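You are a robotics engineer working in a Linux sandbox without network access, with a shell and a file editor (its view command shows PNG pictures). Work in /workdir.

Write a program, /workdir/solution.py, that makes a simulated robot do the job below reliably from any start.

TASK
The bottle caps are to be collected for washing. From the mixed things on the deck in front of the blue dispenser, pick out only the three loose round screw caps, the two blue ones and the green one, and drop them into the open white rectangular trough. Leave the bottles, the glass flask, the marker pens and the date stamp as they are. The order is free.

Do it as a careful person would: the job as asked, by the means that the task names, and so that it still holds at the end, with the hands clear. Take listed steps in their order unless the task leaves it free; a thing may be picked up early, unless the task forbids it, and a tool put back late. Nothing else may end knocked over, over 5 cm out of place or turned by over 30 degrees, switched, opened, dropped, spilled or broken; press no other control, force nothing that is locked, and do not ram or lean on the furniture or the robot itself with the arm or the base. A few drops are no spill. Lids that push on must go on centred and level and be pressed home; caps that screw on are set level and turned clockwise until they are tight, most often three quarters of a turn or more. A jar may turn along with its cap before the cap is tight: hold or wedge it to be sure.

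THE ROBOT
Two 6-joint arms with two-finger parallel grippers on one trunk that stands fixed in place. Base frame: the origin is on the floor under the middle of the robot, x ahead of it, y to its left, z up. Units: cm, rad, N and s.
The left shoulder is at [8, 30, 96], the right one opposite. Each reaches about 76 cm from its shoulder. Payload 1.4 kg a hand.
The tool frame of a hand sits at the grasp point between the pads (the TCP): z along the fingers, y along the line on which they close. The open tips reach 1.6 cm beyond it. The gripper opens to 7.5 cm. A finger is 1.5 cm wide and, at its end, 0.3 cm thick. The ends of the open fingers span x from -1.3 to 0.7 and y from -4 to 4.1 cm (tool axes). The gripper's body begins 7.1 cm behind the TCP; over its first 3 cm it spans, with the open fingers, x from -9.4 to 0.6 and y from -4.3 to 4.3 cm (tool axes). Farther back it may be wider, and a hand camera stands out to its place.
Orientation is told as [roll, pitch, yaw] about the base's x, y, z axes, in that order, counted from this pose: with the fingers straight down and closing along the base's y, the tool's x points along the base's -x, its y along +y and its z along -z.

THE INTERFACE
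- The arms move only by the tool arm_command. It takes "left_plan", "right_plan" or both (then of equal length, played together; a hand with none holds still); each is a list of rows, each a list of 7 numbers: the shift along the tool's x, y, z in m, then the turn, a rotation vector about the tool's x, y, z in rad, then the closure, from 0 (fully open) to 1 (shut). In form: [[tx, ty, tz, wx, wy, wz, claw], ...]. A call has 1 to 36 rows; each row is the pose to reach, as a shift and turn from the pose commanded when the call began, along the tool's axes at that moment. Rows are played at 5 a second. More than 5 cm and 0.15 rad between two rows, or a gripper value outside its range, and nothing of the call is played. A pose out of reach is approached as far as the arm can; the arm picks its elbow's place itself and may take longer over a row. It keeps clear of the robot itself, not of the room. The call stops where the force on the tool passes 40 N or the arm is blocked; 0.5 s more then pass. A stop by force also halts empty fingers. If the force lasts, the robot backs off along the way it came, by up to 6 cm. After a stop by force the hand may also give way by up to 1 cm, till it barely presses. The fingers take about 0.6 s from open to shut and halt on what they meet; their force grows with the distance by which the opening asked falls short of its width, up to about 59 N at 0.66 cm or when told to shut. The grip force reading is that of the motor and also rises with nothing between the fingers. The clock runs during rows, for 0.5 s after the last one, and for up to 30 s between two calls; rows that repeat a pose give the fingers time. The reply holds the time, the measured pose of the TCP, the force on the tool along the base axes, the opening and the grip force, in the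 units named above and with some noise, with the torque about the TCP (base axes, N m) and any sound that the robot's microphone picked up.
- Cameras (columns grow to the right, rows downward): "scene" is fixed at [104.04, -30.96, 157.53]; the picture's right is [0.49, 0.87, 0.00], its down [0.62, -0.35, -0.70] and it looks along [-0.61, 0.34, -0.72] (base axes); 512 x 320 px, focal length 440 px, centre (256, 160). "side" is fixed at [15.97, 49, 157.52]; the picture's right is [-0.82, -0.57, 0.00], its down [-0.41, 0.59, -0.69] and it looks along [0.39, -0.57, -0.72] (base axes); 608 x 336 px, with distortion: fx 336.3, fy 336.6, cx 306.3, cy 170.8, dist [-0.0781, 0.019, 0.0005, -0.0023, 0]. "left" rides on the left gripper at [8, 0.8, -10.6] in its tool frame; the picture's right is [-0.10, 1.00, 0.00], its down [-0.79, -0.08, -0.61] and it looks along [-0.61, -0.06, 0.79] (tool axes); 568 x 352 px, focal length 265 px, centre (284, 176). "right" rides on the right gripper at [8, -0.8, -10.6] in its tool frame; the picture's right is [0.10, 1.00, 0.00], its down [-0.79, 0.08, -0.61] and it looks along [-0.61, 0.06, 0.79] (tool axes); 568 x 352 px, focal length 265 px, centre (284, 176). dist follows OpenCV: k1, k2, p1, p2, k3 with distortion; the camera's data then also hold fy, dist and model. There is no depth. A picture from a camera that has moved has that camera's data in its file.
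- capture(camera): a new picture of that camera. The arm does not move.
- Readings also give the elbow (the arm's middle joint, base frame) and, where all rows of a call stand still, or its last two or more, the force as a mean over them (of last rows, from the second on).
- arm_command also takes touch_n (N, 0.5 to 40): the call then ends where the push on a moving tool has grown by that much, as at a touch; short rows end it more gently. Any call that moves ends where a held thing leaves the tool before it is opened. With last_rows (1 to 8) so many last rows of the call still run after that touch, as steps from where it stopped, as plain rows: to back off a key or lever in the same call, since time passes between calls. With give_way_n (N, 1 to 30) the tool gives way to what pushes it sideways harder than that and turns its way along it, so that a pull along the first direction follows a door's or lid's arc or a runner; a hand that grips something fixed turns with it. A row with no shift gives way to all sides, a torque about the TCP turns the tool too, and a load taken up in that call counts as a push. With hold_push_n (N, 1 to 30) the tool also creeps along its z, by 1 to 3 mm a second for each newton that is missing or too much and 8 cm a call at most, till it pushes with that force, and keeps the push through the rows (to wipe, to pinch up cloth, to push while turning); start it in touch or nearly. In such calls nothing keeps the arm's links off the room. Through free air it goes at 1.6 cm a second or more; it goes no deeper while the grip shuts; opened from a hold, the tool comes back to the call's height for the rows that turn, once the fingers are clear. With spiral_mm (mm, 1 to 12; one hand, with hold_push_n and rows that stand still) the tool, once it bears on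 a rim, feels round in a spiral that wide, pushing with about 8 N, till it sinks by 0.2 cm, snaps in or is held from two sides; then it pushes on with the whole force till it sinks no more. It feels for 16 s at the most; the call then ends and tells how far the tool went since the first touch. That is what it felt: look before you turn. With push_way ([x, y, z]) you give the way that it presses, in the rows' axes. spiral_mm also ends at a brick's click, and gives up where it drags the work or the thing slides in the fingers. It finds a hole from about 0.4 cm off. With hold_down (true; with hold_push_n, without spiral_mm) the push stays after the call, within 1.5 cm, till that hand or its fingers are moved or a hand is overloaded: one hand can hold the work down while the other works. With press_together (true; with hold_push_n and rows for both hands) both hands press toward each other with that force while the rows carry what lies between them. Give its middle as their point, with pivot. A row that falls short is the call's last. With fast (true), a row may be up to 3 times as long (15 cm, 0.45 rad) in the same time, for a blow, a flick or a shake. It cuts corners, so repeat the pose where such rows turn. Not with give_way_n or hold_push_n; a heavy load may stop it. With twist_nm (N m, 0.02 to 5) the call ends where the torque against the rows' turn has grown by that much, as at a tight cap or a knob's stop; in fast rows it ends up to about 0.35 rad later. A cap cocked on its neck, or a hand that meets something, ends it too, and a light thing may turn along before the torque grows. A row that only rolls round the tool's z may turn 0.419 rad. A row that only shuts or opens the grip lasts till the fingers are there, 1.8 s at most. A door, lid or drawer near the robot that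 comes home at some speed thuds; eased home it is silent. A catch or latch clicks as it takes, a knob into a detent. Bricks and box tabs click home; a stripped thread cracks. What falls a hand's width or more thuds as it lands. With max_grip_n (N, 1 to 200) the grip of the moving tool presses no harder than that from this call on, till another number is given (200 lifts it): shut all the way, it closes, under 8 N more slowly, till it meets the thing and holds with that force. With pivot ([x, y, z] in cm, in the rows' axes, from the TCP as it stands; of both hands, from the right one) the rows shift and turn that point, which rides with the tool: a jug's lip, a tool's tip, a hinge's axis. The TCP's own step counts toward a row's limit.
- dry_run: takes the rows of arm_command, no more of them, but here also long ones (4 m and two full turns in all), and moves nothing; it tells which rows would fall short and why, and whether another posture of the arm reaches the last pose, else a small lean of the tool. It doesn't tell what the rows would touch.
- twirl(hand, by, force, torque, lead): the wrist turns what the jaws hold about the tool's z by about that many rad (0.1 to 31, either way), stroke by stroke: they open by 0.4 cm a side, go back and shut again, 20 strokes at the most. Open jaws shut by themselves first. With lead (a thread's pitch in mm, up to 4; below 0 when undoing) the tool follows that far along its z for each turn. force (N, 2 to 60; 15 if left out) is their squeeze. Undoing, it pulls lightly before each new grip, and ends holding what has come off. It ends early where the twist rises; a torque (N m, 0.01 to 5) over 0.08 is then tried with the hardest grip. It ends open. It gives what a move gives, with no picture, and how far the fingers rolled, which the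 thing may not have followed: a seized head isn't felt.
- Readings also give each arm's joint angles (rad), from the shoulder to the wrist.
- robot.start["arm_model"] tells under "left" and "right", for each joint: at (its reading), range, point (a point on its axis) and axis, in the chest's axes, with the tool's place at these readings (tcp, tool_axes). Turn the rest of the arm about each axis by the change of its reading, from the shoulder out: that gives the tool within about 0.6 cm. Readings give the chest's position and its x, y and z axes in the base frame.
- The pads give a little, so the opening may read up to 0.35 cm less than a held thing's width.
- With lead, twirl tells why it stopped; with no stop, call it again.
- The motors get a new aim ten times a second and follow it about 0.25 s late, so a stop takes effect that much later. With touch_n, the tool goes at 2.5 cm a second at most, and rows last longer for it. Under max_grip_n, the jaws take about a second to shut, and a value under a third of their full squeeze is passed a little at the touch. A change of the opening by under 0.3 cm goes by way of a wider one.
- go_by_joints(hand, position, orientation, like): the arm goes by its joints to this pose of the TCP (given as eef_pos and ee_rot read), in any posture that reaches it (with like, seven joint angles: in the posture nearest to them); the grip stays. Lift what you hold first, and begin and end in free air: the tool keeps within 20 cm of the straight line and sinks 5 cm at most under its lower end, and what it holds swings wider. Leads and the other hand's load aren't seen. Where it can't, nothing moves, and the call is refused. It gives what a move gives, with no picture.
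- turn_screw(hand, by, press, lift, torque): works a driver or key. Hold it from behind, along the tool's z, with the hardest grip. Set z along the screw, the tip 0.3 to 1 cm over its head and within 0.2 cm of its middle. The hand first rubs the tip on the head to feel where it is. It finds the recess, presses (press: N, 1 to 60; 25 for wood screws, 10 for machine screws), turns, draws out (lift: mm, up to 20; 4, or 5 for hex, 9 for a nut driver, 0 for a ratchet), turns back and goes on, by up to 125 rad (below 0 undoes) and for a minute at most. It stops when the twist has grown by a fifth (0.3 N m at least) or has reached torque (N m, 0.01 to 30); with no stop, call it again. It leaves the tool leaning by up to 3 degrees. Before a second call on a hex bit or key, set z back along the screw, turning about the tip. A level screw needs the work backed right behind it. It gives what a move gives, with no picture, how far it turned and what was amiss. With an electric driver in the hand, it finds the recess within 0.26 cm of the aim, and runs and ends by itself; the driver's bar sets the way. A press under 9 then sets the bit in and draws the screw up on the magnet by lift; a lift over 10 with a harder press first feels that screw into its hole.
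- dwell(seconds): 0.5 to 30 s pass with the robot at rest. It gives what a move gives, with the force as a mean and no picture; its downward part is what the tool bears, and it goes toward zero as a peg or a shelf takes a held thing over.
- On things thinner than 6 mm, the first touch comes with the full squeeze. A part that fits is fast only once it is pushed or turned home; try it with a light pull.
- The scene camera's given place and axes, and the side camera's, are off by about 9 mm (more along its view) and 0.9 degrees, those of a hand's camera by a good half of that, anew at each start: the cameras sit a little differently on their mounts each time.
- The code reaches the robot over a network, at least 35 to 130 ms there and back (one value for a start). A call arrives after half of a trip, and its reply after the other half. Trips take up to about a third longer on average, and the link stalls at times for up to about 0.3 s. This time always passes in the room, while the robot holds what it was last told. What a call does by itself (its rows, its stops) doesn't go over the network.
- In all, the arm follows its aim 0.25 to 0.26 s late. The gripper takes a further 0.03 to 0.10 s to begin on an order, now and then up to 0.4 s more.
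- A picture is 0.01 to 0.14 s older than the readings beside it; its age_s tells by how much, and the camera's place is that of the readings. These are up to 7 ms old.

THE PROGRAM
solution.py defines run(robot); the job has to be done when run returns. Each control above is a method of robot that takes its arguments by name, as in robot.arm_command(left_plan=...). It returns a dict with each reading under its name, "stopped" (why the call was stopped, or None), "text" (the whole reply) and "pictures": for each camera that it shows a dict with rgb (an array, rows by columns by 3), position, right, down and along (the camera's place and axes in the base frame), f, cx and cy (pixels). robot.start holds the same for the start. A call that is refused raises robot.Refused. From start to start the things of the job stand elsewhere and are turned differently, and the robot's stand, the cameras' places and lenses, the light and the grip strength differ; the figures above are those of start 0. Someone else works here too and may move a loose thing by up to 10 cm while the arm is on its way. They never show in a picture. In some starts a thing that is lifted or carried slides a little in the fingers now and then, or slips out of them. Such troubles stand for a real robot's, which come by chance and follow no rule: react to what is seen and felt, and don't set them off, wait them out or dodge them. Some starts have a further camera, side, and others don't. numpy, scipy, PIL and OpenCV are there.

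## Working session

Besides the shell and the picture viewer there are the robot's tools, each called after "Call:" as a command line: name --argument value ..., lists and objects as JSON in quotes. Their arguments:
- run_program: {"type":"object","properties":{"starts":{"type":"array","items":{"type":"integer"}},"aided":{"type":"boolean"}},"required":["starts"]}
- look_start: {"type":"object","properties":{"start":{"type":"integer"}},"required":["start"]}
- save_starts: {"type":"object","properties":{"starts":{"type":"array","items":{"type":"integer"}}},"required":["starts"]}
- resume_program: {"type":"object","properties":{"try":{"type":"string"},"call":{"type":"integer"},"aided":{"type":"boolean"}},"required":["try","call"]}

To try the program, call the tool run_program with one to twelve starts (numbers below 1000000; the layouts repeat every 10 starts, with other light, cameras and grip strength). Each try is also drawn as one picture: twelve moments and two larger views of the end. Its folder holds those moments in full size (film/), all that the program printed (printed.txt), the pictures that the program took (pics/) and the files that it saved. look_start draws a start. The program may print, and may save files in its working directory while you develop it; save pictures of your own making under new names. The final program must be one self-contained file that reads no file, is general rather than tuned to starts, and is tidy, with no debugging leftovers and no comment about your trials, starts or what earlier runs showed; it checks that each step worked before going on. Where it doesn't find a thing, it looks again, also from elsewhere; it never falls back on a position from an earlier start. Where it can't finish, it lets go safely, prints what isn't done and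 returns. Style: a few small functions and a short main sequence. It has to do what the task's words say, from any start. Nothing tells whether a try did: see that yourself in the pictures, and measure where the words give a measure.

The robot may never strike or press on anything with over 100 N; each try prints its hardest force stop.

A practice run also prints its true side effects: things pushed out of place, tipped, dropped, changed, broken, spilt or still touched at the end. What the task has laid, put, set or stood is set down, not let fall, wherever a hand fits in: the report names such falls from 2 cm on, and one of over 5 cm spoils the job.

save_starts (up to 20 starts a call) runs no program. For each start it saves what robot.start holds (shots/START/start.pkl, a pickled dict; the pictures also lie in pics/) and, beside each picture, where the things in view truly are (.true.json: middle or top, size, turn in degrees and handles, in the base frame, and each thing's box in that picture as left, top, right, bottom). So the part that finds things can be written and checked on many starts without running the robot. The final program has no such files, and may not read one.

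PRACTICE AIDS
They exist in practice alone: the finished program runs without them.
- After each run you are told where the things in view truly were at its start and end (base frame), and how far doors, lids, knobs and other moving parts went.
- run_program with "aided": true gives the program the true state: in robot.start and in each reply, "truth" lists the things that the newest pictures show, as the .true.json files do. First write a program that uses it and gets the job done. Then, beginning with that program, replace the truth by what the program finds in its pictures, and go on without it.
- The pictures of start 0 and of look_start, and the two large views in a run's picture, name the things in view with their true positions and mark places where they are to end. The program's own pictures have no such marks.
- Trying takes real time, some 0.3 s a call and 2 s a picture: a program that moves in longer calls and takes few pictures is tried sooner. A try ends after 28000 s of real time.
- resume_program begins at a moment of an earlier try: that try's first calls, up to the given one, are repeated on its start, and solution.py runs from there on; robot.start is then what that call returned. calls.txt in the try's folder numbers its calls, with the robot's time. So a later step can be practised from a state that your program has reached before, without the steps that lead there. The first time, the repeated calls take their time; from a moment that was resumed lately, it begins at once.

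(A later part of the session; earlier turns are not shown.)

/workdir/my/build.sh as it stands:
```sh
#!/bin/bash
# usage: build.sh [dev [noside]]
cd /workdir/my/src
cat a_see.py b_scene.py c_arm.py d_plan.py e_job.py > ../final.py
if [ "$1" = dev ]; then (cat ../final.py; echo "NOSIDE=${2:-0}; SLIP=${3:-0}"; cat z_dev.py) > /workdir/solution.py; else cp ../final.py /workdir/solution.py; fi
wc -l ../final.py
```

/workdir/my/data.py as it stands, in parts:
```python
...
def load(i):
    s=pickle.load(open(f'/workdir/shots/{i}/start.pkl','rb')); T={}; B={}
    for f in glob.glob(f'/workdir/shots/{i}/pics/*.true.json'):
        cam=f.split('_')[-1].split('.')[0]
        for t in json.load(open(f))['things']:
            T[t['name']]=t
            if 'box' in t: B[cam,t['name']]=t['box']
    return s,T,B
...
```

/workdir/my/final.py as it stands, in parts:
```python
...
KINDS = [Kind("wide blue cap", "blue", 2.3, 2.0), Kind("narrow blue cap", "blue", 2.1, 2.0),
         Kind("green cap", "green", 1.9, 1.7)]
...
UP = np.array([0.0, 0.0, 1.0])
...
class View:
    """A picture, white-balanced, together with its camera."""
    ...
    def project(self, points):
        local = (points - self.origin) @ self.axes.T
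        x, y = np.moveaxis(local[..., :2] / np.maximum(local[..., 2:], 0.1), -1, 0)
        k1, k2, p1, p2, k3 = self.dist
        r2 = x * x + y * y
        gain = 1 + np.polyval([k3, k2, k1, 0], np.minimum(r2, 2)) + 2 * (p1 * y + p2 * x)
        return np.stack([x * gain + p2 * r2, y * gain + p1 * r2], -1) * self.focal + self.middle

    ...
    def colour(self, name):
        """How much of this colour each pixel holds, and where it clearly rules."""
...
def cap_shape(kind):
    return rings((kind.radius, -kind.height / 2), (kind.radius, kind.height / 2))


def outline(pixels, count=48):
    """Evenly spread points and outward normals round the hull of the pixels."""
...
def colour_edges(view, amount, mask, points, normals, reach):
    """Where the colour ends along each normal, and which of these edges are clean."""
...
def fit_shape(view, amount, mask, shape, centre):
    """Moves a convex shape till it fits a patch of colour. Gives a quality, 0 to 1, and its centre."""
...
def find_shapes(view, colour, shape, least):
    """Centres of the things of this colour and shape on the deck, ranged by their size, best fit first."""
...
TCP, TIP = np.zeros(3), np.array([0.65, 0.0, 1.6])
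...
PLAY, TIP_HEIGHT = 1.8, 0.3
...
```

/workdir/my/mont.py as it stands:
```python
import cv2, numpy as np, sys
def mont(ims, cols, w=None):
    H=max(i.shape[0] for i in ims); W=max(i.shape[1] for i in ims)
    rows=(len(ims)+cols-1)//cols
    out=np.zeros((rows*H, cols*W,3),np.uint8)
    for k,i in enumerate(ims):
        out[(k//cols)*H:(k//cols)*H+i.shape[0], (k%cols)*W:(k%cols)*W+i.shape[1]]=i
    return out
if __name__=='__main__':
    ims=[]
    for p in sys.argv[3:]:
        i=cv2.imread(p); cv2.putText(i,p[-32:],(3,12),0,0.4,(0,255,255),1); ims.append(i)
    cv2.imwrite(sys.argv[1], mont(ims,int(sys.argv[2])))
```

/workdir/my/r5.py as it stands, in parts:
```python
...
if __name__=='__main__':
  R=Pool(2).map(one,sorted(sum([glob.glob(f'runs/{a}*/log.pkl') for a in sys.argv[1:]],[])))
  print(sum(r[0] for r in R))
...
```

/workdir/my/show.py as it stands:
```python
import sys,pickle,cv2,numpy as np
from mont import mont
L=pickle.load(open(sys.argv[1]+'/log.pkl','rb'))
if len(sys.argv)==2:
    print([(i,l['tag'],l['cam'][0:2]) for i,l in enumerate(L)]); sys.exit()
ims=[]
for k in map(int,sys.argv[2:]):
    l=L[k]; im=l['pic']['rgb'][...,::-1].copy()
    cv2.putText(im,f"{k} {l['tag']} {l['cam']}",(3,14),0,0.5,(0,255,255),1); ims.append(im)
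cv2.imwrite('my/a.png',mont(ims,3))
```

```bash
cd /workdir; cat my/src/z_dev.py
```

```text
# ================= development harness =================
import pickle, functools, traceback, time as _time
_OUT=open('dev.txt','w'); LOG=[]; T={}; NOW=[0]
def say(*a): print('%6.1f'%NOW[0],*a,file=_OUT,flush=True)
def _fmt(r):
    if isinstance(r,Cap): return f'{r.kind.name}@{r.centre}'
    if isinstance(r,Arm): return r.side
    if isinstance(r,(tuple,list)): return '('+', '.join(map(_fmt,r))+')'
    if isinstance(r,(float,np.floating)): return '%.2f'%r
    return str(r)
SHORT={'wide blue screw cap':'W','narrow blue screw cap':'N','sterile water bottle cap':'G'}
NAME={'wide blue cap':'wide blue screw cap','narrow blue cap':'narrow blue screw cap','green cap':'sterile water bottle cap'}
def local(n):
    t=T['white reagent trough']; c=np.array(T[n]['centre'])
    return np.append((c[:2]-t['centre'][:2])@spin(np.radians(t['yaw'])),c[2])
class Spy:
    def __init__(s,robot): s.r=robot; s.start=robot.start; s.Refused=robot.Refused; s.note(robot.start)
    def note(s,r):
        NOW[0]=r.get('t',NOW[0])
        for t in r.get('truth',[]):
            o=T.get(t['name'])
            if o and t['name']!=HELD[0] and 'centre' in t and (np.linalg.norm(np.subtract(t['centre'],o['centre']))>0.35): say('      MOVED',t['name'],o['centre'],t['centre'],o.get('yaw'),t.get('yaw'),t.get('tilt'))
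            T[t['name']]=t
            if t['name']==HELD[0] and HAND[0] and HAND[0]+'_eef_pos' in r:
                k=HAND[0]; A=Rotation.from_euler('xyz',r[k+'_ee_rot']).as_matrix()@FINGERS_DOWN
                INH.append(f"{(np.array(t['centre'])-r[k+'_eef_pos'])@A}/{t['tilt']}/{r[k+'_grip_width']}".replace(' ',',').replace(',,',',').replace('[,','['))
    def __getattr__(s,n):
        def f(**k):
            if n=='capture' and NOSIDE and k['camera']=='side': raise s.Refused('no side')
            if n=='arm_command' and SLIP==1: maybe_slip(k)
            r=getattr(s.r,n)(**k); s.note(r)
            if n=='capture': LOG.append(dict(tag=TAG[0],t=NOW[0],cam=k['camera'],pic=r['pictures'][k['camera']],truth=dict(T),fresh=[t['name'] for t in r.get('truth',[])]))
            elif r.get('stopped'): say('      STOPPED',r['stopped'])
            if n!='capture' and any(w in r['text'] for w in('thud','sound','heard')): say('      SOUND',[l for l in r['text'].split('\n') if any(w in l for w in('thud','sound','heard'))])
            return r
        return f
SLIPPED=set(); RNG=np.random.default_rng()
def maybe_slip(k):
    rows=k.get('left_plan') or k.get('right_plan')
    if HELD[0] and HELD[0] not in SLIPPED and TAG[0] in('pick_up','sight_trough') and rows[0][6]==1 and len(rows)>8 and RNG.random()<0.5:
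        i=RNG.integers(0,len(rows)-6); w={'W':4.6,'N':4.2,'G':3.8}[SHORT[HELD[0]]]
        for r in rows[i:i+5]: r[6]=1-(w+0.6)/7.5
        SLIPPED.add(HELD[0]); say('      SLIP',SHORT[HELD[0]],TAG[0],i,len(rows))
HAND=[None]; INH=[]; TAG=['']; HELD=[None]; DEPTH=[0]
def trace(name,after=None,show=True):
    f=globals()[name]
    def g(*a,**k):
        old=TAG[0]; TAG[0]=name; t0=_time.process_time()
        try: r=f(*a,**k)
        except Setback as e: say(name,'SETBACK',e); raise
        finally: TAG[0]=old
        extra=after(r,*a,**k) if after else ''
        if show and extra is not None: say(name,_fmt(r) if show is True else '',extra)
        return r
    globals()[name]=g
def _sight(r,arm,cap,*a):
    LOG[-1].update(place=arm.place,axes=arm.axes,opening=arm.opening,side=arm.side)
    cam=np.array(LOG[-1]['pic']['position'])-arm.where(arm.camera)
    return f"err {r-T[NAME[cap.kind.name]]['centre'] if T else ''} tipmiss {tip_goal(cap,r)-arm.where(TIP)} lean {np.degrees(arm.posture()[4]):.0f} swing {np.degrees(arm.posture()[3]):.0f} mount {np.median(arm.mount_errors,0) if arm.mount_errors else None} n{len(arm.mount_errors)} drift {np.linalg.norm(cam):.2f}"
trace('sight_cap',_sight,show=1)
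trace('choose',lambda r,arms,scene,caps,f:f"| caps {_fmt(caps)} grasp {_fmt(plan_grasp(r[1],scene,r[0]))} drops {_fmt([plan_drop(a,scene,r[0])[0] for a in arms])}")
def _pick(r,arm,scene,cap): return f'w {arm.opening} shift {scene.shift}'
trace('pick_up',_pick)
_pu=pick_up
def pick_up(arm,scene,cap):
    g=arm.grip
    def grip(o):
        if o==0: HELD[0]=NAME[cap.kind.name]; HAND[0]=arm.side
        g(o)
    arm.grip=grip
    try: return _pu(arm,scene,cap)
    finally: del arm.grip
def _refit(r,view,rim,yaw,pivot):
    if not T: return f'{r[0]:.2f} {r[1]-rim}'
    true=pivot-T[HELD[0]]['centre']+T['white reagent trough']['centre']+2*UP
    return f'{r[0]:.2f} prior err {rim-true} fit err {r[1]-true} tilt {T[HELD[0]]["tilt"]}'
trace('refit_trough',_refit,show=1)
trace('plan_rest'); trace('look_out',show=1); trace('approach',show=False); trace('sight_trough',show=False)
def _survey(r,robot,e):
    HELD[0]=None
    if INH: say('inhand',' '.join(INH)); INH.clear()
    return f"offs {r.offsets} areas {np.array(list(r.areas.values()))} bottle {r.bottle} sight {[(c,p[:2],round(float(q),2)) for c,p,q in r.sightings]}"+(f"\n         TRUE trough {T['white reagent trough']['centre']} {T['white reagent trough']['yaw']} "+' '.join(f"{s}{local(n)}/{T[n]['tilt']}" for n,s in SHORT.items()) if T else '')
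trace('survey',_survey,show=1)
_low=lower
def lower(arm,scene,goal,held,lean):
    try: _low(arm,scene,goal,held,lean)
    except Setback as e: say('lower SETBACK',e); raise
    HAND[0]=None; old=TAG[0]; TAG[0]='release'
    if T: arm.look()
    TAG[0]=old
    say('release',f'goal {scene.local(goal)} {goal[2]:.1f} r {arm.polar(goal+scene.shift)[0]:.1f} miss {arm.where(held)-goal-scene.shift} lean {np.degrees(arm.posture()[4]):.0f} w {arm.opening}',f'true local {local(HELD[0])} tilt {T[HELD[0]]["tilt"]} err {np.array(T[HELD[0]]["centre"])-T["white reagent trough"]["centre"]-(goal-scene.rim+2*UP)}' if T else '')
_play=Arm.play; _PL=open('play.txt','w')
def play(s,places,axes,**o):
    a0,p0,t0=s.aim.copy(),s.place,NOW[0]
    try: _play(s,places,axes,**o)
    finally:
        r=s.reading; k=s.side
        print('%6.1f'%NOW[0],TAG[0],k[0],'rows',len(places),'dt %.1f'%(NOW[0]-t0),'cmd',places[-1]-a0,'moved',s.place-p0,'lag',places[-1]-s.place,'rot',np.degrees(Rotation.from_matrix(s.axes.T@axes[-1]).as_rotvec()).round(1),'w',s.opening,'F',r[k+'_ft_force'],'q',r[k+'_joint angles'],file=_PL,flush=True)
Arm.play=play
def scatter(robot,arms):
    scene=survey(robot,None); caps=scene.caps(list(KINDS)); off=caps[2].centre[:2]-[68,-18]
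    others=[(p+off,1.0) for p in np.linspace([74.6,-15],[79.4,-28],12)]+[(p+off,1.0) for p in np.linspace([55.8,-28],[58.2,-41.5],12)]+[(off+[81,-9],3.0),(off+[83.5,3],3.6),(scene.bottle[:2],4)]
    for _ in range(3000):
        cap=caps[RNG.integers(3)]; c=cap.centre+RNG.uniform(6,10)*heading_of(RNG.uniform(0,6.283)); R=cap.kind.radius
        gap=min([np.linalg.norm(c[:2]-p)-r-R for p,r in others+[(k.centre[:2],k.kind.radius) for k in caps if k is not cap]]+[outside(*(np.abs(scene.local(c))-TROUGH[:2]/2))-R])
        if gap<1.0 or c[0]<off[0]+50: continue
        arm=min(arms,key=lambda a:plan_grasp(a,scene,cap)[0]); moved=cap._replace(centre=c)
        old=scene.sightings; scene.sightings=[s for s in old if s[1] is not cap.centre]
        cost=min(plan_grasp(a,scene,moved)[0] for a in arms)
        zs=np.arange(87.2,91.6,0.5); g=clearance(arm,scene,moved,2*R+1,at_level(np.tile(c[:2],(len(zs),1)),0)+zs[:,None]*UP,TIP,0.0,0.8)[0]; scene.sightings=old
        if (g>0.7).any() and (gap<2.5 or cost>1.5): break
    z=zs[np.argmax(g>0.7)]; print('SCATTER',cap.kind.name,'to',c[:2],'gap %.1f cost %.1f z %.1f r %.0f'%(gap,cost,z,min(a.polar(c)[0] for a in arms)))
    approach(robot,arm,scene,cap); held,lean=pick_up(arm,scene,cap)
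    arm.move(at_level(c[:2],CARRY)+scene.shift,held,0.0,lean,STEADY)
    with suppress(Setback): lower(arm,scene,at_level(c[:2],z),held,lean)
    arm.grip(2*R+0.9); arm.withdraw()
_ca=collect_all
def collect_all(robot,arms,wanted):
    if SLIP==2: scatter(robot,arms)
    _ca(robot,arms,wanted)
_run=run
def run(robot):
    np.set_printoptions(precision=2,suppress=True,linewidth=250)
    if NOSIDE: robot.start['pictures'].pop('side',None)
    try: _run(Spy(robot))
    except BaseException: say(traceback.format_exc()); raise
    finally:
        if T:
            ok=all(within(local(n),INNER) and T[n]['centre'][2]<RIM for n in SHORT)
            print('RESULT','ok' if ok else 'FAIL',' '.join(f"{s}{local(n)}/{T[n]['tilt']}" for n,s in SHORT.items()))
        pickle.dump(LOG,open('log.pkl','wb'))
```

```bash
cd /workdir; python3 my/show.py runs/023_start86 2>&1 | cut -c1-1500 || true; cd my; cat src/a_see.py | sed -n 1,260p
```

```text
[(0, 'survey', 'sc'), (1, 'survey', 'si'), (2, 'sight_cap', 'le'), (3, 'approach', 'sc'), (4, 'approach', 'si'), (5, 'sight_cap', 'le'), (6, 'sight_cap', 'le'), (7, 'sight_cap', 'le'), (8, 'sight_cap', 'le'), (9, 'survey', 'sc'), (10, 'survey', 'si'), (11, 'sight_cap', 'ri'), (12, 'approach', 'sc'), (13, 'approach', 'si'), (14, 'sight_cap', 'ri'), (15, 'sight_cap', 'ri'), (16, 'sight_cap', 'ri'), (17, 'sight_cap', 'ri'), (18, 'sight_cap', 'ri'), (19, 'sight_cap', 'ri'), (20, 'sight_cap', 'ri'), (21, 'sight_cap', 'ri'), (22, 'survey', 'sc'), (23, 'survey', 'si'), (24, 'sight_cap', 'ri'), (25, 'approach', 'sc'), (26, 'approach', 'si'), (27, 'sight_cap', 'ri'), (28, 'sight_cap', 'ri'), (29, 'sight_cap', 'ri'), (30, 'sight_cap', 'ri'), (31, 'sight_cap', 'ri'), (32, 'sight_cap', 'ri'), (33, 'sight_cap', 'ri'), (34, 'sight_cap', 'ri'), (35, 'survey',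 'sc'), (36, 'survey', 'si'), (37, 'sight_cap', 'le'), (38, 'approach', 'sc'), (39, 'approach', 'si'), (40, 'sight_cap', 'le'), (41, 'sight_cap', 'le'), (42, 'sight_cap', 'le'), (43, 'sight_cap', 'le'), (44, 'sight_cap', 'le'), (45, 'survey', 'sc'), (46, 'survey', 'si'), (47, 'sight_cap', 'le'), (48, 'approach', 'sc'), (49, 'approach', 'si'), (50, 'sight_cap', 'le'), (51, 'sight_cap', 'le'), (52, 'sight_cap', 'le'), (53, 'sight_cap', 'le'), (54, 'survey', 'sc'), (55, 'survey', 'si'), (56, 'sight_cap', 'le'), (57, 'approach', 'sc'), (58, 'approach', 'si'), (59, 'sight_cap', 'le'), (60, 'sight_cap', 'le'), (61, 'sight_cap', 'le'), (62, 's
"""Collects the three loose screw caps in the white trough. Lengths are in cm, angles in rad."""
from collections import namedtuple
from contextlib import suppress
from copy import copy
from itertools import product

import cv2
import numpy as np
from scipy import ndimage
from scipy.optimize import least_squares
from scipy.spatial.transform import Rotation

Kind = namedtuple("Kind", "name colour radius height")
Cap = namedtuple("Cap", "kind centre shape")
Rim = namedtuple("Rim", "score middle yaw")

KINDS = [Kind("wide blue cap", "blue", 2.3, 2.0), Kind("narrow blue cap", "blue", 2.1, 2.0),
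         Kind("green cap", "green", 1.9, 1.7)]
DECK = 86.0
AREA_MIDDLE, AREA, TROUGH_AREA = np.array([69.0, -3.0, DECK]), np.array([24.0, 33.0]), np.array([18.0, 24.0])
TROUGH = np.array([12.7, 8.5, 4.0])
INNER = TROUGH[:2] / 2 - 0.25
CORNERS = np.array([[1, 1], [-1, 1], [-1, -1], [1, -1]]) * (TROUGH[:2] / 2 - 0.13)
RIM = DECK + TROUGH[2]
BOTTLE_RADIUS, BOTTLE_SHOULDER, BOTTLE_NECK, BOTTLE_HEIGHT = 4.0, 12.0, 2.1, 17.3
FIXED_CAMERAS = ("scene", "side")
UP = np.array([0.0, 0.0, 1.0])


class Setback(Exception):
    """A step did not work out; the job is looked at afresh."""


# ---------------------------------------------------------------- seeing

def unit(v):
    return v / np.linalg.norm(v, axis=-1, keepdims=True)


def spin(yaw):
    return np.array([[np.cos(yaw), -np.sin(yaw)], [np.sin(yaw), np.cos(yaw)]])


def at_level(xy, z):
    return np.concatenate([xy, np.full_like(xy[..., :1], z)], -1)


def within(points, half):
    return np.all(np.abs(points[..., :2]) < half, -1)


def grid_of(*axes):
    return np.array(list(product(*axes)))


def sample(image, uv):
    """Bilinear values of an image at pixel places; NaN outside of it."""
    return ndimage.map_coordinates(image, [uv[..., 1], uv[..., 0]], order=1, cval=np.nan)


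class View:
    """A picture, white-balanced, together with its camera."""

    def __init__(self, picture):
        self.origin = np.array(picture["position"], float)
        self.axes = np.array([picture[k] for k in ("right", "down", "along")], float)
        self.focal = np.array([picture["f"], picture.get("fy", picture["f"])])
        self.middle = np.array([picture["cx"], picture["cy"]]) - 0.5
        self.dist = np.array(picture.get("dist", np.zeros(5)), float)
        rgb = np.asarray(picture["rgb"], np.float32)
        light = rgb.sum(2)
        self.rgb = rgb / np.median(rgb[light >= np.percentile(light, 70)], axis=0)
        self.grey = self.rgb.mean(2)
        self.light = np.log(cv2.GaussianBlur(self.grey, (0, 0), 0.7) + 0.04)

    def project(self, points):
        local = (points - self.origin) @ self.axes.T
        x, y = np.moveaxis(local[..., :2] / np.maximum(local[..., 2:], 0.1), -1, 0)
        k1, k2, p1, p2, k3 = self.dist
        r2 = x * x + y * y
        gain = 1 + np.polyval([k3, k2, k1, 0], np.minimum(r2, 2)) + 2 * (p1 * y + p2 * x)
        return np.stack([x * gain + p2 * r2, y * gain + p1 * r2], -1) * self.focal + self.middle

    def ray(self, uv):
        flat = ((np.array(uv) - self.middle) / self.focal).reshape(1, 1, 2)
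        return unit(np.append(cv2.undistortPoints(flat, np.eye(3), self.dist), 1) @ self.axes)

    def at_height(self, points, z):
        """Where the lines of sight to the points pass through height z."""
        lines = points - self.origin
        return self.origin + lines * (z - self.origin[2]) / np.minimum(lines[..., 2:], -1e-3)

    def turned(self, pivot, turn):
        other, matrix = copy(self), Rotation.from_rotvec(turn).as_matrix()
        other.origin, other.axes = pivot + matrix @ (self.origin - pivot), self.axes @ matrix.T
        return other

    def colour(self, name):
        """How much of this colour each pixel holds, and where it clearly rules."""
        main = {"green": 1, "blue": 2}[name]
        rgb = cv2.GaussianBlur(self.rgb, (0, 0), 0.6)
        own, rest = rgb[..., main], np.delete(rgb, main, 2)
        tint = (own - rest.max(2)) / (own + rest.max(2) + 0.12)
        return own - rest.mean(2), (tint > 0.085).astype(np.float32)


def rings(*profile):
    """Points of an upright round body, from its (radius, height) pairs."""
    turn = np.linspace(0, 2 * np.pi, 40, endpoint=False)
    return np.array([[r * np.cos(a), r * np.sin(a), z] for a in turn for r, z in profile])


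def cap_shape(kind):
    return rings((kind.radius, -kind.height / 2), (kind.radius, kind.height / 2))


def outline(pixels, count=48):
    """Evenly spread points and outward normals round the hull of the pixels."""
    hull = cv2.convexHull(pixels.astype(np.float32))[:, 0].astype(float)
    hull = np.vstack([hull, hull[:1]])
    run = np.append(0, np.cumsum(np.linalg.norm(np.diff(hull, axis=0), axis=1)))
    at = np.linspace(0, run[-1], count, endpoint=False)
    points = np.stack([np.interp(at, run, hull[:, k]) for k in (0, 1)], 1)
    tangent = unit(np.roll(points, -1, 0) - np.roll(points, 1, 0))
    return points, tangent[:, ::-1] * [1, -1]


def colour_edges(view, amount, mask, points, normals, reach):
    """Where the colour ends along each normal, and which of these edges are clean."""
    steps = np.arange(-reach, reach + 0.1, 0.5)
    inside = sample(mask, points[:, None] + steps[:, None] * normals[:, None])
    ends = (inside[:, :-1] >= 0.5) & (inside[:, 1:] < 0.5)
    nearest = np.argmin(np.where(ends, np.abs(steps[:-1]), np.inf), axis=1)
    rough = points + steps[nearest, None] * normals
    across = rough[:, None] + np.arange(-2, 3, 0.5)[:, None] * normals[:, None]
    profile = sample(amount, across)
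    share = np.clip(profile / np.maximum(profile[:, :2].mean(1, keepdims=True), 0.02), 0, 1)
    edges = rough + (share.sum(1) * 0.5 - 2.25)[:, None] * normals
    beyond = np.nan_to_num(sample(view.grey, rough + 3 * normals))
    return edges, ends.any(1) & np.isfinite(edges[:, 0]) & (beyond > 0.42 * np.percentile(beyond, 80))


def fit_shape(view, amount, mask, shape, centre):
    """Moves a convex shape till it fits a patch of colour. Gives a quality, 0 to 1, and its centre."""
    for reach in (0.5, 0.3, 0.15, 0.15):
        points, normals = outline(view.project(centre + shape))
        size = np.ptp(points, axis=0).mean() / 2
        if not 4 < size < 200:
            return 0.0, centre
        edges, clean = colour_edges(view, amount, mask, points, normals, 2 + reach * size)
        if clean.sum() < 16:
            return 0.0, centre

        def misfit(c):
            support = (view.project(c + shape) @ normals[clean].T).max(0)
            return (edges[clean] * normals[clean]).sum(1) - support

        slack = 0.6 + 0.025 * size
        fit = least_squares(misfit, centre, loss="cauchy", f_scale=slack * (1 + 4 * reach) / 2, max_nfev=12)
        centre = fit.x
    middle = points.mean(0)
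    filled = np.nan_to_num(sample(mask, middle + np.multiply.outer([0.25, 0.5, 0.75], points - middle)))
    return (np.abs(fit.fun) < slack).sum() / len(points) * filled.mean(), centre


def find_shapes(view, colour, shape, least):
    """Centres of the things of this colour and shape on the deck, ranged by their size, best fit first."""
    amount, mask = view.colour(colour)
    depth = cv2.GaussianBlur(cv2.distanceTransform(mask.astype(np.uint8), cv2.DIST_L2, 5), (0, 0), 1.5)
    level, fits = DECK + shape[:, 2].max(), []
    height = abs(view.origin[2] - level)
    for v, u in np.argwhere((depth == ndimage.maximum_filter(depth, 9)) & (depth > 2)):
        ray = view.ray((u, v))
        width = np.ptp(view.project(view.origin + 50 * ray + shape), axis=0).min() / 2
        by_size = view.origin + ray * 50 * width / depth[v, u]
        if abs(by_size[2] - level) < 3 + 1.2 * height:
            guesses = [g for g in (by_size, view.at_height(by_size, level)) if within(g - AREA_MIDDLE, AREA + 15)]
            fits += [fit_shape(view, amount, mask, shape, guess) for guess in guesses]
    found = []
    for quality, centre in sorted(fits, key=lambda fit: -fit[0]):
        line = unit(centre - view.origin)
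        new = all(np.linalg.norm(np.cross(line, other - view.origin)) > 2 for other in found)
        if new and quality > least and abs(centre[2] - level) < 3 + 0.2 * height:
            found.append(centre)
    return found


def rim_scores(view, middle, yaw, span, step):
    """How well the trough's bright rim fits at each place of a square grid turned by yaw."""
    half = np.round((TROUGH[:2] - 0.4) / 2 / step).astype(int)
    axis = np.arange(-round(span / step) - half[0], round(span / step) + half[0] + 1) * step
    grid = middle + np.stack(np.meshgrid(axis, axis, indexing="ij"), -1) @ spin(yaw).T
    uv = view.project(at_level(grid, RIM)).astype(np.float32)
    top = np.log(cv2.remap(view.grey, uv, None, cv2.INTER_CUBIC).clip(0.25))
    gap, sides = round(0.5 / step), []
    for k in (0, 1):
        rises = [np.tanh((top - np.roll(top, s, k)) / 0.07) for s in (gap, -gap)]
        ridge = (rises[0] + rises[1] + np.minimum(*rises)) / 3
        line = ndimage.uniform_filter1d(ridge, 2 * (half[1 - k] - gap) + 1, axis=1 - k)
        line = np.max([np.roll(line, s, k) - 1.2 * (s * step) ** 2 for s in range(-gap, gap + 1)], 0)
        sides += [np.roll(line, s, k) for s in (half[k], -half[k])]
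    inner = (slice(half[0], -half[0]),) * 2
    return np.mean(np.maximum(sides, -0.1), 0)[inner], grid[inner]


def best_rim(view, middle, yaw, span, step):
    scores, grid = rim_scores(view, middle, yaw, span, step)
    scores[~within(grid - AREA_MIDDLE[:2], TROUGH_AREA)] = 0
    at = np.unravel_index(scores.argmax(), scores.shape)
    return Rim(scores[at], tuple(grid[at]), yaw)


def find_trough(view, known=None):
    """The best fit of the trough's rim in a picture; a place where it is known to have been is favoured."""
    def refine(rim):
        return max(best_rim(view, rim.middle, rim.yaw + turn, 1, 0.125) for turn in np.radians(np.arange(-3, 4)))

    rough = sorted(best_rim(view, AREA_MIDDLE[:2], yaw, 24, 0.25) for yaw in np.radians(np.arange(0, 180, 4)))
    fits = [refine(rim) for rim in rough[-5:]]
    if known:
        again = refine(known)
        fits.append(again._replace(score=again.score + 0.1))
    return max(fits)


def ridge_map(view, ends):
    """How much each pixel looks like a bright line that runs as between these two pixels."""
    def shifted(image, by):
        return cv2.warpAffine(image, np.c_[np.eye(2), -by], image.shape[::-1], borderMode=cv2.BORDER_REPLICATE)

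    along = unit(ends[1] - ends[0])
    smooth = sum(shifted(view.light, k * along) for k in range(-4, 5, 2)) / 5
    flank = np.maximum(*[shifted(smooth, k * along[::-1] * [1, -1]) for k in (3, -3)])
    return np.tanh((smooth - flank) / 0.1).clip(0)


def refit_trough(view, rim, yaw, pivot):
    """Fits the rim, with all six freedoms, near where it is expected in a picture from the hand.

    Gives a score and the rim's middle, with the hand's own tilt about the pivot taken out.
    """
    corners = at_level(CORNERS @ spin(yaw).T, 0)
    sides = [np.array([corners[k - 1], corners[k]]) for k in range(4)]
    maps = [ridge_map(view, view.project(rim + side)) for side in sides]
    points = np.vstack([np.linspace(*side, 22)[1:-1] for side in sides])
    which, last = np.repeat(range(4), 20), np.array(view.grey.shape[::-1]) - 1
    chance, spread = np.random.default_rng(0), np.array([1.0, 1.0, 1.0, 0.06, 0.06, 0.06])
    poses = spread * chance.normal(size=(8000, 6))
    for blur in (4, 4, 3, 3, 2, 2, 1.5, 1.5, 1, 1, 0.5, 0.5):
        width = np.ones((2 * int(blur) + 1,) * 2)
        fields = np.array([cv2.GaussianBlur(cv2.dilate(m, width), (0, 0), blur) for m in maps])
        turns = Rotation.from_rotvec(-poses[:, 3:]).as_matrix()
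        uv = np.rint(view.project(rim + poses[:, None, :3] + points @ turns)).astype(int)
        u, v = np.clip(uv, 0, last).T
        fits = np.where((u == uv.T[0]) & (v == uv.T[1]), fields[which[:, None], v, u], 0.25).mean(0)
        best = np.argsort(0.004 * ((poses / spread) ** 2).sum(1) - fits)[:200]
        a, b, c = poses[best][chance.integers(200, size=(3, 2000))]
        poses = np.vstack([poses[best], a + (b - c) / 2 + 0.017 * blur * spread * chance.normal(size=a.shape)])
    shift, turn = np.split(poses[:5].mean(0), 2)
    return fits[best[0]], pivot + Rotation.from_rotvec(-turn).apply(rim + shift - pivot)
```

```bash
cd /workdir; python3 my/show.py runs/023_start86 15 16 17 18 19 20 21 32 33 34; python3 -c "
import cv2; print(cv2.imread('/workdir/my/a.png').shape)"
```

```text
(1408, 1704, 3)
```

View /workdir/my/a.png

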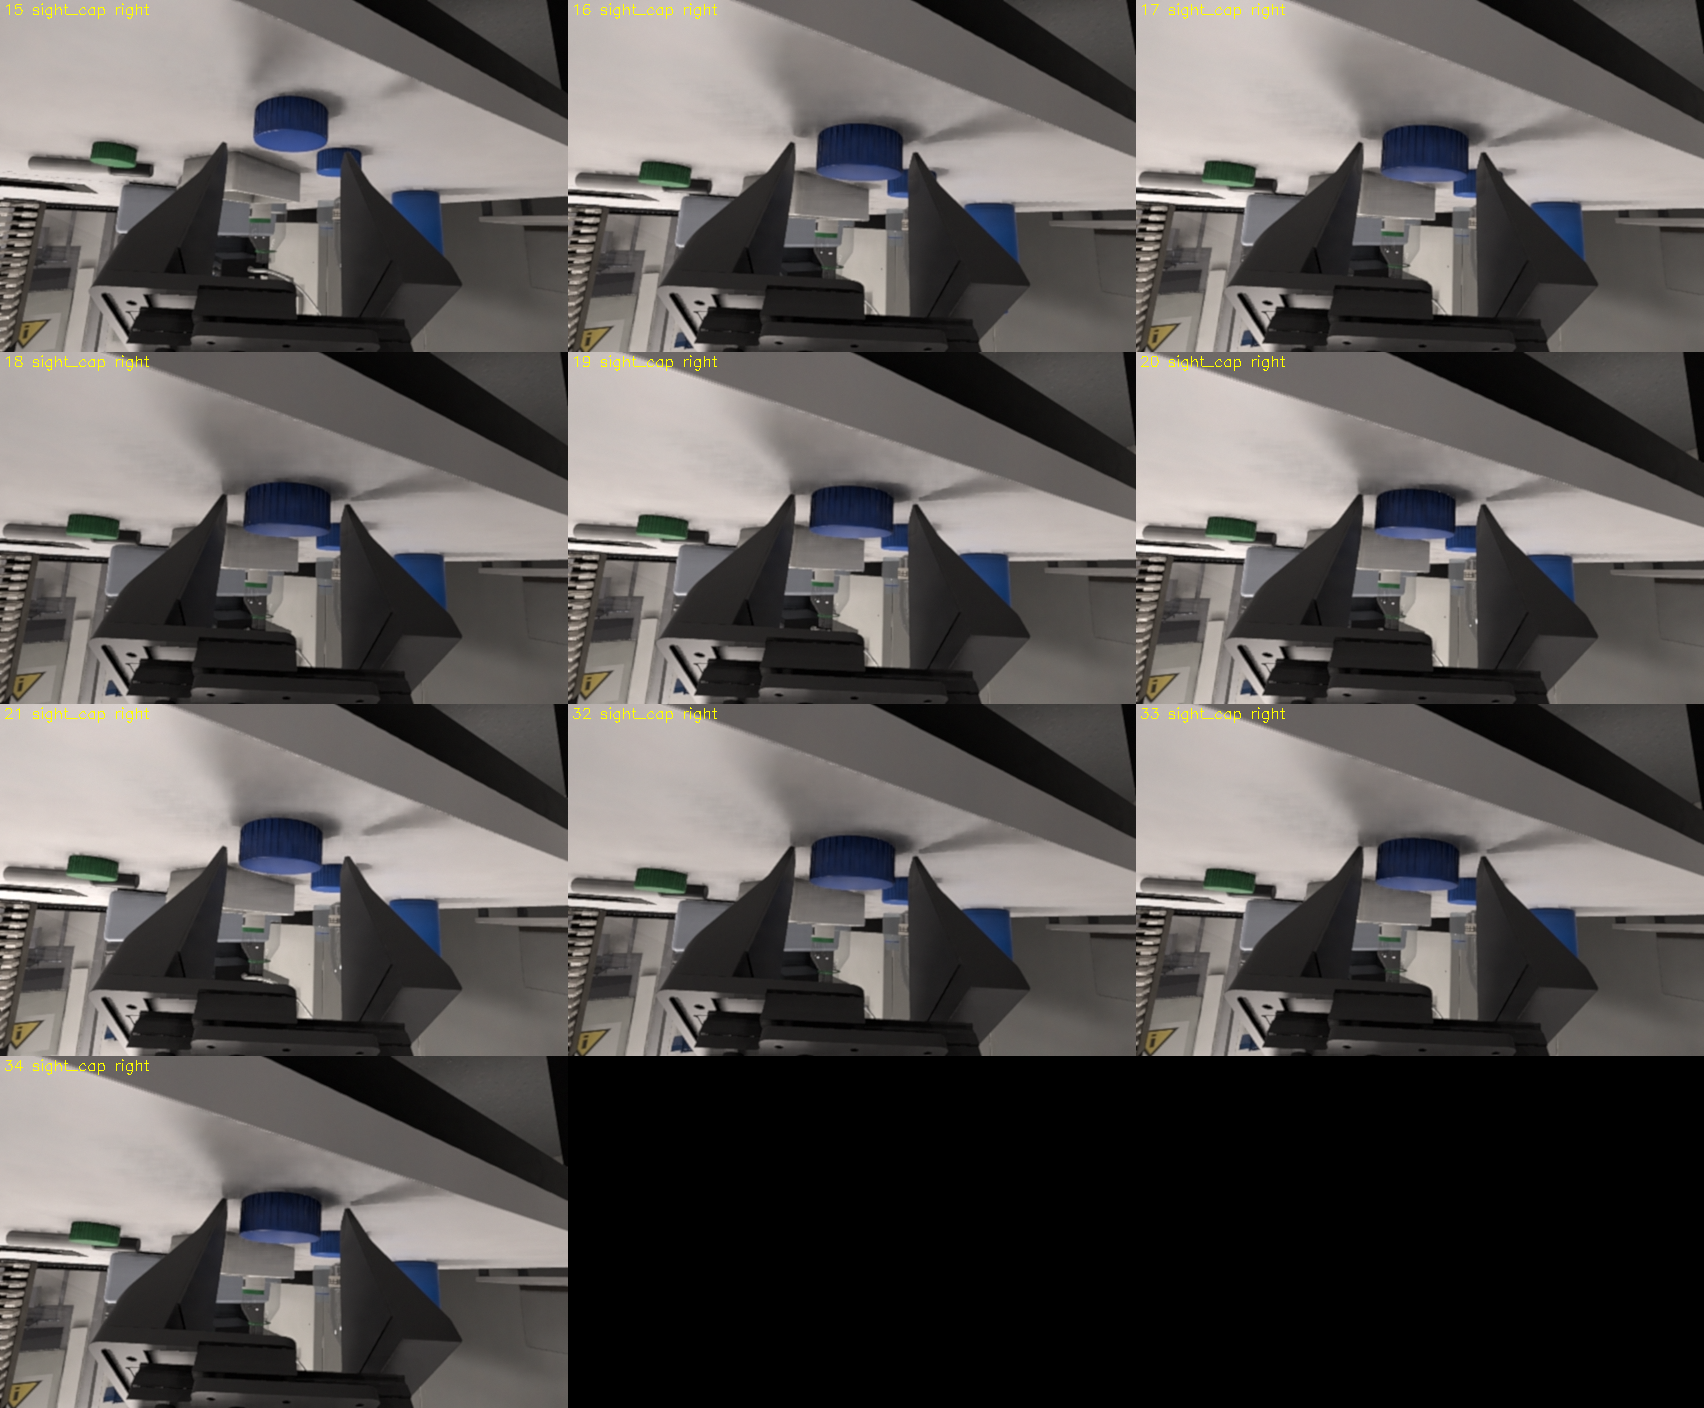

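```bash
cd /workdir/my; cat > f1.py <<'EOF'
import sys,pickle,cv2,numpy as np
from mont import mont
from final import *
np.set_printoptions(precision=2,suppress=True)
L=pickle.load(open('../'+sys.argv[1]+'/log.pkl','rb'))
ims=[]; c=None; shape=cap_shape(KINDS[0])
for k in map(int,sys.argv[2:]):
    l=L[k]
    if l['tag']!='sight_cap': continue
    v=View(l['pic']); am,mask=v.colour('blue')
    if c is None: c=find_shapes(v,'blue',shape,0.4)[0]
    q,c=fit_shape(v,am,mask,shape,c)
    alts=[(round(fit_shape(v,am,mask,shape,a)[0],2),a) for a in find_shapes(v,'blue',shape,0.3)]
    print(k,round(q,2),c,alts)
    im=l['pic']['rgb'][...,::-1].copy(); S=5
    pts,n=outline(v.project(c+shape)); u0,v0=(pts.mean(0)-[60,45]).astype(int)
    e,cl=colour_edges(v,am,mask,pts,n,2+0.15*35)
    im=cv2.resize(im[v0:v0+90,u0:u0+120],None,fx=S,fy=S,interpolation=cv2.INTER_CUBIC)
    cv2.polylines(im,[((pts-[u0,v0]+.5)*S).astype(np.int32)],True,(0,255,255),1)
    for p,ok in zip(e,cl):
        if np.isfinite(p[0]): cv2.circle(im,tuple(((p-[u0,v0]+.5)*S).astype(int)),3,(0,255,0) if ok else (0,0,255),-1)
    cv2.putText(im,f"{k} q{q:.2f}",(3,14),0,0.5,(0,255,255),1); ims.append(im)
cv2.imwrite('a.png',mont(ims,3))
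EOF
python3 f1.py runs/023_start86 14 15 16 17 18 19 20 21 
```

```text
14 0.96 [56.99 -6.14 88.36] [(np.float64(0.96), array([57.  , -6.14, 88.36])), (np.float64(0.69), array([64.46,  3.94, 88.14]))]
15 0.75 [56.78 -6.15 88.28] [(np.float64(0.75), array([56.78, -6.16, 88.28])), (np.float64(0.42), array([64.19,  3.99, 88.1 ]))]
16 0.67 [55.99 -6.3  88.29] [(np.float64(0.67), array([55.89, -6.33, 88.32]))]
17 0.71 [55.71 -6.38 88.37] [(np.float64(0.65), array([55.71, -6.38, 88.37]))]
18 0.62 [55.34 -6.45 88.46] [(np.float64(0.62), array([55.35, -6.45, 88.46]))]
19 0.5 [56.7  -5.99 88.37] [(np.float64(0.46), array([55.29, -6.46, 88.51]))]
20 0.54 [56.84 -5.94 88.41] [(np.float64(0.54), array([56.84, -5.94, 88.41]))]
21 0.71 [55.98 -6.34 88.37] [(np.float64(0.71), array([55.98, -6.34, 88.37])), (np.float64(0.22), array([67.5 ,  6.37, 88.31]))]
```

View /workdir/my/a.png

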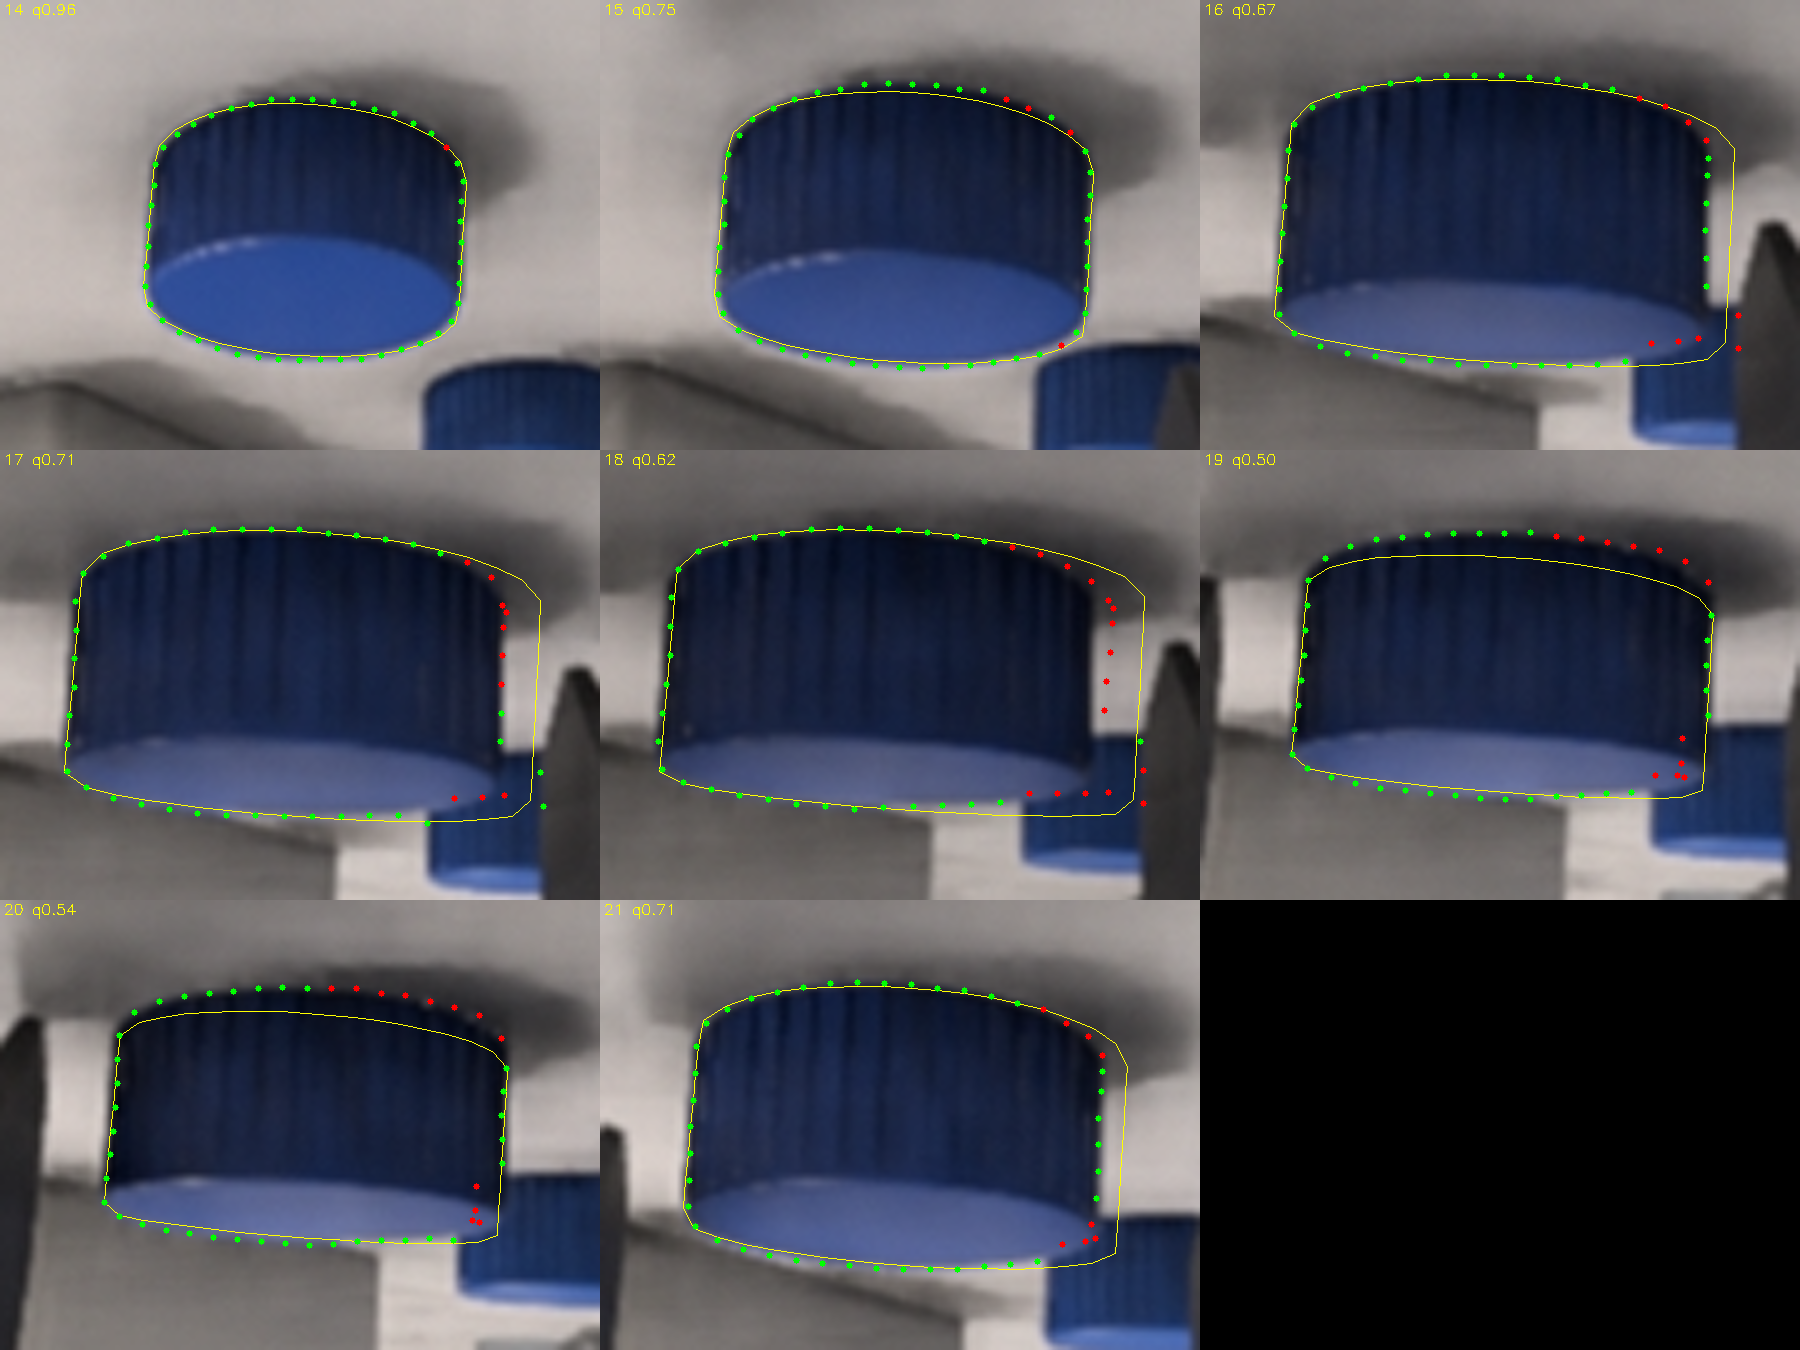

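```bash
cd /workdir/my; cat ed.py; ls -d ../runs/*/ | sed 's/.*runs\///' | cut -d_ -f1 | uniq -c | tr '\n' ' '; du -sh ../runs; cat src/b_scene.py
```

```text
def sub(p,a,b,new):
    s=open(p).read(); i=s.index(a); j=s.index(b,i) if b else len(s); open(p,'w').write(s[:i]+new+s[j:])
def rep(p,a,b):
    s=open(p).read(); assert a in s,a; open(p,'w').write(s.replace(a,b))
A,B,C,D,E,Z=['/workdir/my/src/'+n for n in('a_see.py','b_scene.py','c_arm.py','d_plan.py','e_job.py','z_dev.py')]
      1 002       1 003       2 007       2 008       1 009       8 010       1 011       6 012       2 013      10 014       1 015      10 016       1 017      12 018       8 019       6 020       5 021      10 022      12 023 4.0G	../runs


class Scene:
    """What the pictures show, in the frame of the first camera that sees the trough.

    shift leads from this frame to that of an arm's readings; it is measured at each cap.
    """

    FLOOR = grid_of(np.arange(-5.75, 6, 0.5), np.arange(-3.75, 4, 0.5))

    def __init__(self, earlier=None):
        self.shift = earlier.shift if earlier else np.zeros(3)
        self.bottle = earlier.bottle if earlier else None
        self.known = earlier.known if earlier else None
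        self.rim, self.yaw = None, 0.0
        self.offsets, self.areas, self.sightings = {}, {}, []
        self.filled = np.zeros(len(self.FLOOR), bool)

    def local(self, points):
        return (points[..., :2] - self.rim[:2]) @ spin(self.yaw)

    def over(self, spots, z):
        return at_level(self.rim[:2] + spots @ spin(self.yaw).T, z)

    def place_trough(self, fit):
        self.known, self.rim, self.yaw = fit, np.append(fit.middle, RIM), fit.yaw

    def add(self, shots):
        """Takes in, for each camera, whichever of its views fits the trough best; doubtful fits come last."""
        fits = [max(((find_trough(view, self.known), camera, view) for view in views), key=lambda fit: fit[0])
                for camera, views in shots.items()]
        for fit, camera, view in sorted(fits, key=lambda fit: -min(fit[0].score, 0.65)):
            if self.rim is None and fit.score > 0.5:
                self.place_trough(fit)
            if self.rim is None:
                return
            offset = self.rim - np.append(fit.middle, RIM)
            if fit.score > 0.45 and np.linalg.norm(offset) < 7 and abs(np.sin(fit.yaw - self.yaw)) < 0.2:
                self.offsets[camera] = offset
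                view.origin = view.origin + offset
                self.note_contents(camera, view)
                self.note_bottle(view)
                self.sightings += self.new_caps(view)

    def note_contents(self, camera, view):
        floor = self.over(self.FLOOR, DECK + 1.4)
        in_sight = within(self.local(view.at_height(floor, RIM)), INNER)
        for colour in ("blue", "green"):
            filled = in_sight & (sample(view.colour(colour)[1], view.project(floor)) > 0.5)
            self.areas[camera, colour] = filled.sum() / 4
            self.filled |= filled

    def note_bottle(self, view):
        half = BOTTLE_HEIGHT / 2
        shape = rings((BOTTLE_RADIUS, -half), (BOTTLE_RADIUS, BOTTLE_SHOULDER - half), (BOTTLE_NECK, half))
        for centre in find_shapes(view, "blue", shape, 0.5 if self.bottle is not None else 0.3)[:1]:
            self.bottle = view.at_height(centre, DECK + half)

    def is_open_deck(self, view, centre):
        """Whether a place lies in the work area, outside the trough and not behind the bottle."""
        line = view.at_height(centre, DECK + np.arange(1, BOTTLE_HEIGHT)[:, None])
        hidden = self.bottle is not None and np.linalg.norm((line - self.bottle)[:, :2], axis=1).min() < 3
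        return within(centre - AREA_MIDDLE, AREA) and not hidden and not within(self.local(centre), TROUGH[:2] / 2 + 1.1)

    def new_caps(self, view):
        """Colour, centre and apparent radius of the caps on the deck that weren't seen so far."""
        found = []
        for kind in KINDS[1:]:
            for seen in find_shapes(view, kind.colour, cap_shape(kind), 0.6):
                centre = view.at_height(seen, DECK + kind.height / 2)
                radius = kind.radius * np.linalg.norm(centre - view.origin) / np.linalg.norm(seen - view.origin)
                known = any(np.linalg.norm(centre - other) < 2 for _, other, _ in self.sightings)
                if not known and self.is_open_deck(view, centre):
                    found.append((kind.colour, centre, radius))
        return found

    def caps(self, wanted):
        """The loose caps; two of one colour are told apart by their size."""
        caps = []
        for colour in ("blue", "green"):
            kinds = [kind for kind in KINDS if kind.colour == colour]
            seen = [sighting for sighting in self.sightings if sighting[0] == colour][:len(kinds)]
            if len(seen) == 1:
                kinds.sort(key=lambda kind: (kind not in wanted, abs(kind.radius - 1.03 * seen[0][2])))
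            seen.sort(key=lambda sighting: -sighting[2])
            caps += [Cap(kind, centre, cap_shape(kind)) for kind, (_, centre, _) in zip(kinds, seen)]
        return caps

    def gained(self, earlier, colour):
        """Whether the trough holds clearly more of this colour than it did."""
        keys = [key for key in self.areas if key in earlier.areas and key[1] == colour]
        return any(self.areas[key] - earlier.areas[key] > 3 for key in keys)

    def posts(self, apart_from):
        """Centre, radius and top of the round things that the hand must miss."""
        posts = [(centre, radius + 0.1, DECK + 2) for _, centre, radius in self.sightings if centre is not apart_from]
        if self.bottle is not None:
            posts += [(self.bottle, BOTTLE_RADIUS, DECK + BOTTLE_SHOULDER + 1),
                      (self.bottle, BOTTLE_NECK + 0.4, DECK + BOTTLE_HEIGHT)]
        return posts

    def fresh_views(self, robot):
        views = []
        for camera in FIXED_CAMERAS:
            if camera in self.offsets:
                views.append(View(robot.capture(camera=camera)["pictures"][camera]))
                views[-1].origin += self.offsets[camera]
        return views

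    def follow(self, views):
        """Keeps track of bottle and trough. Tells whether the trough shows, and whether it has been moved."""
        for view in views:
            self.note_bottle(view)
        fits = [find_trough(view, self.known) for view in views]
        fits = [fit for fit in fits if fit.score > 0.5 and np.linalg.norm(fit.middle - self.rim[:2]) < 13]
        if not fits:
            return False, False
        fit = max(fits)
        turn = (fit.yaw - self.yaw + np.pi / 2) % np.pi - np.pi / 2
        moved = np.linalg.norm(fit.middle - self.rim[:2]) > 1.5 or abs(turn) > 0.15
        if moved:
            self.place_trough(fit._replace(yaw=self.yaw + turn))
        return True, moved
```

```bash
cd /workdir/my; cat > f2.py <<'EOF'
import sys,pickle,re,glob,numpy as np
from final import *
out=[]
def arr(s): return np.array(s.split(),float)
for d in sorted(glob.glob('../runs/0*')):
    if int(d.split('/')[-1][:3])<14: continue
    try: L=pickle.load(open(d+'/log.pkl','rb'))
    except Exception: continue
    S=[l for l in L if 'place' in l]; lines=open(d+'/dev.txt').read().split('\n'); kind=None; i=0; seq=None
    if sum(' sight_cap ' in l and 'tipmiss' in l for l in lines)!=len(S): print('skip',d); continue
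    for ln in lines:
        if ' choose (' in ln:
            kind=[k for k in KINDS if ln.split('choose (')[1].startswith(k.name)][0]; seq=[]; out.append((d.split('/')[-1],tuple(kind),seq))
        if 'sight_cap' in ln and 'tipmiss' in ln:
            l=S[i]; i+=1
            if seq is None: continue
            miss=arr(re.search(r'tipmiss \[(.*?)\]',ln)[1]); m=re.search(r'mount \[(.*?)\]',ln); mount=arr(m[1]) if m else np.zeros(3)
            tip=l['place']+l['axes']@TIP; c=tip+miss-(TIP_HEIGHT-kind.height/2)*UP
            pic=dict(l['pic']); pic['position']=np.array(pic['position'])+l['axes']@mount
            seq.append(dict(pic=pic,c=c,tip=tip,axes=l['axes']))
out=[o for o in out if len(o[2])>=4]
print(len(out),sum(len(o[2]) for o in out))
pickle.dump(out,open('/tmp/seqs.pkl','wb'))
EOF
./build.sh dev >/dev/null; python3 f2.py; ls -la /tmp/seqs.pkl; free -g
```

```text
286 1464
-rw-r--r-- 1 agent agent 879031489 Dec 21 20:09 /tmp/seqs.pkl
               total        used        free      shared  buff/cache   available
Mem:               3           0           1           0           1           3
Swap:              0           0           0
```

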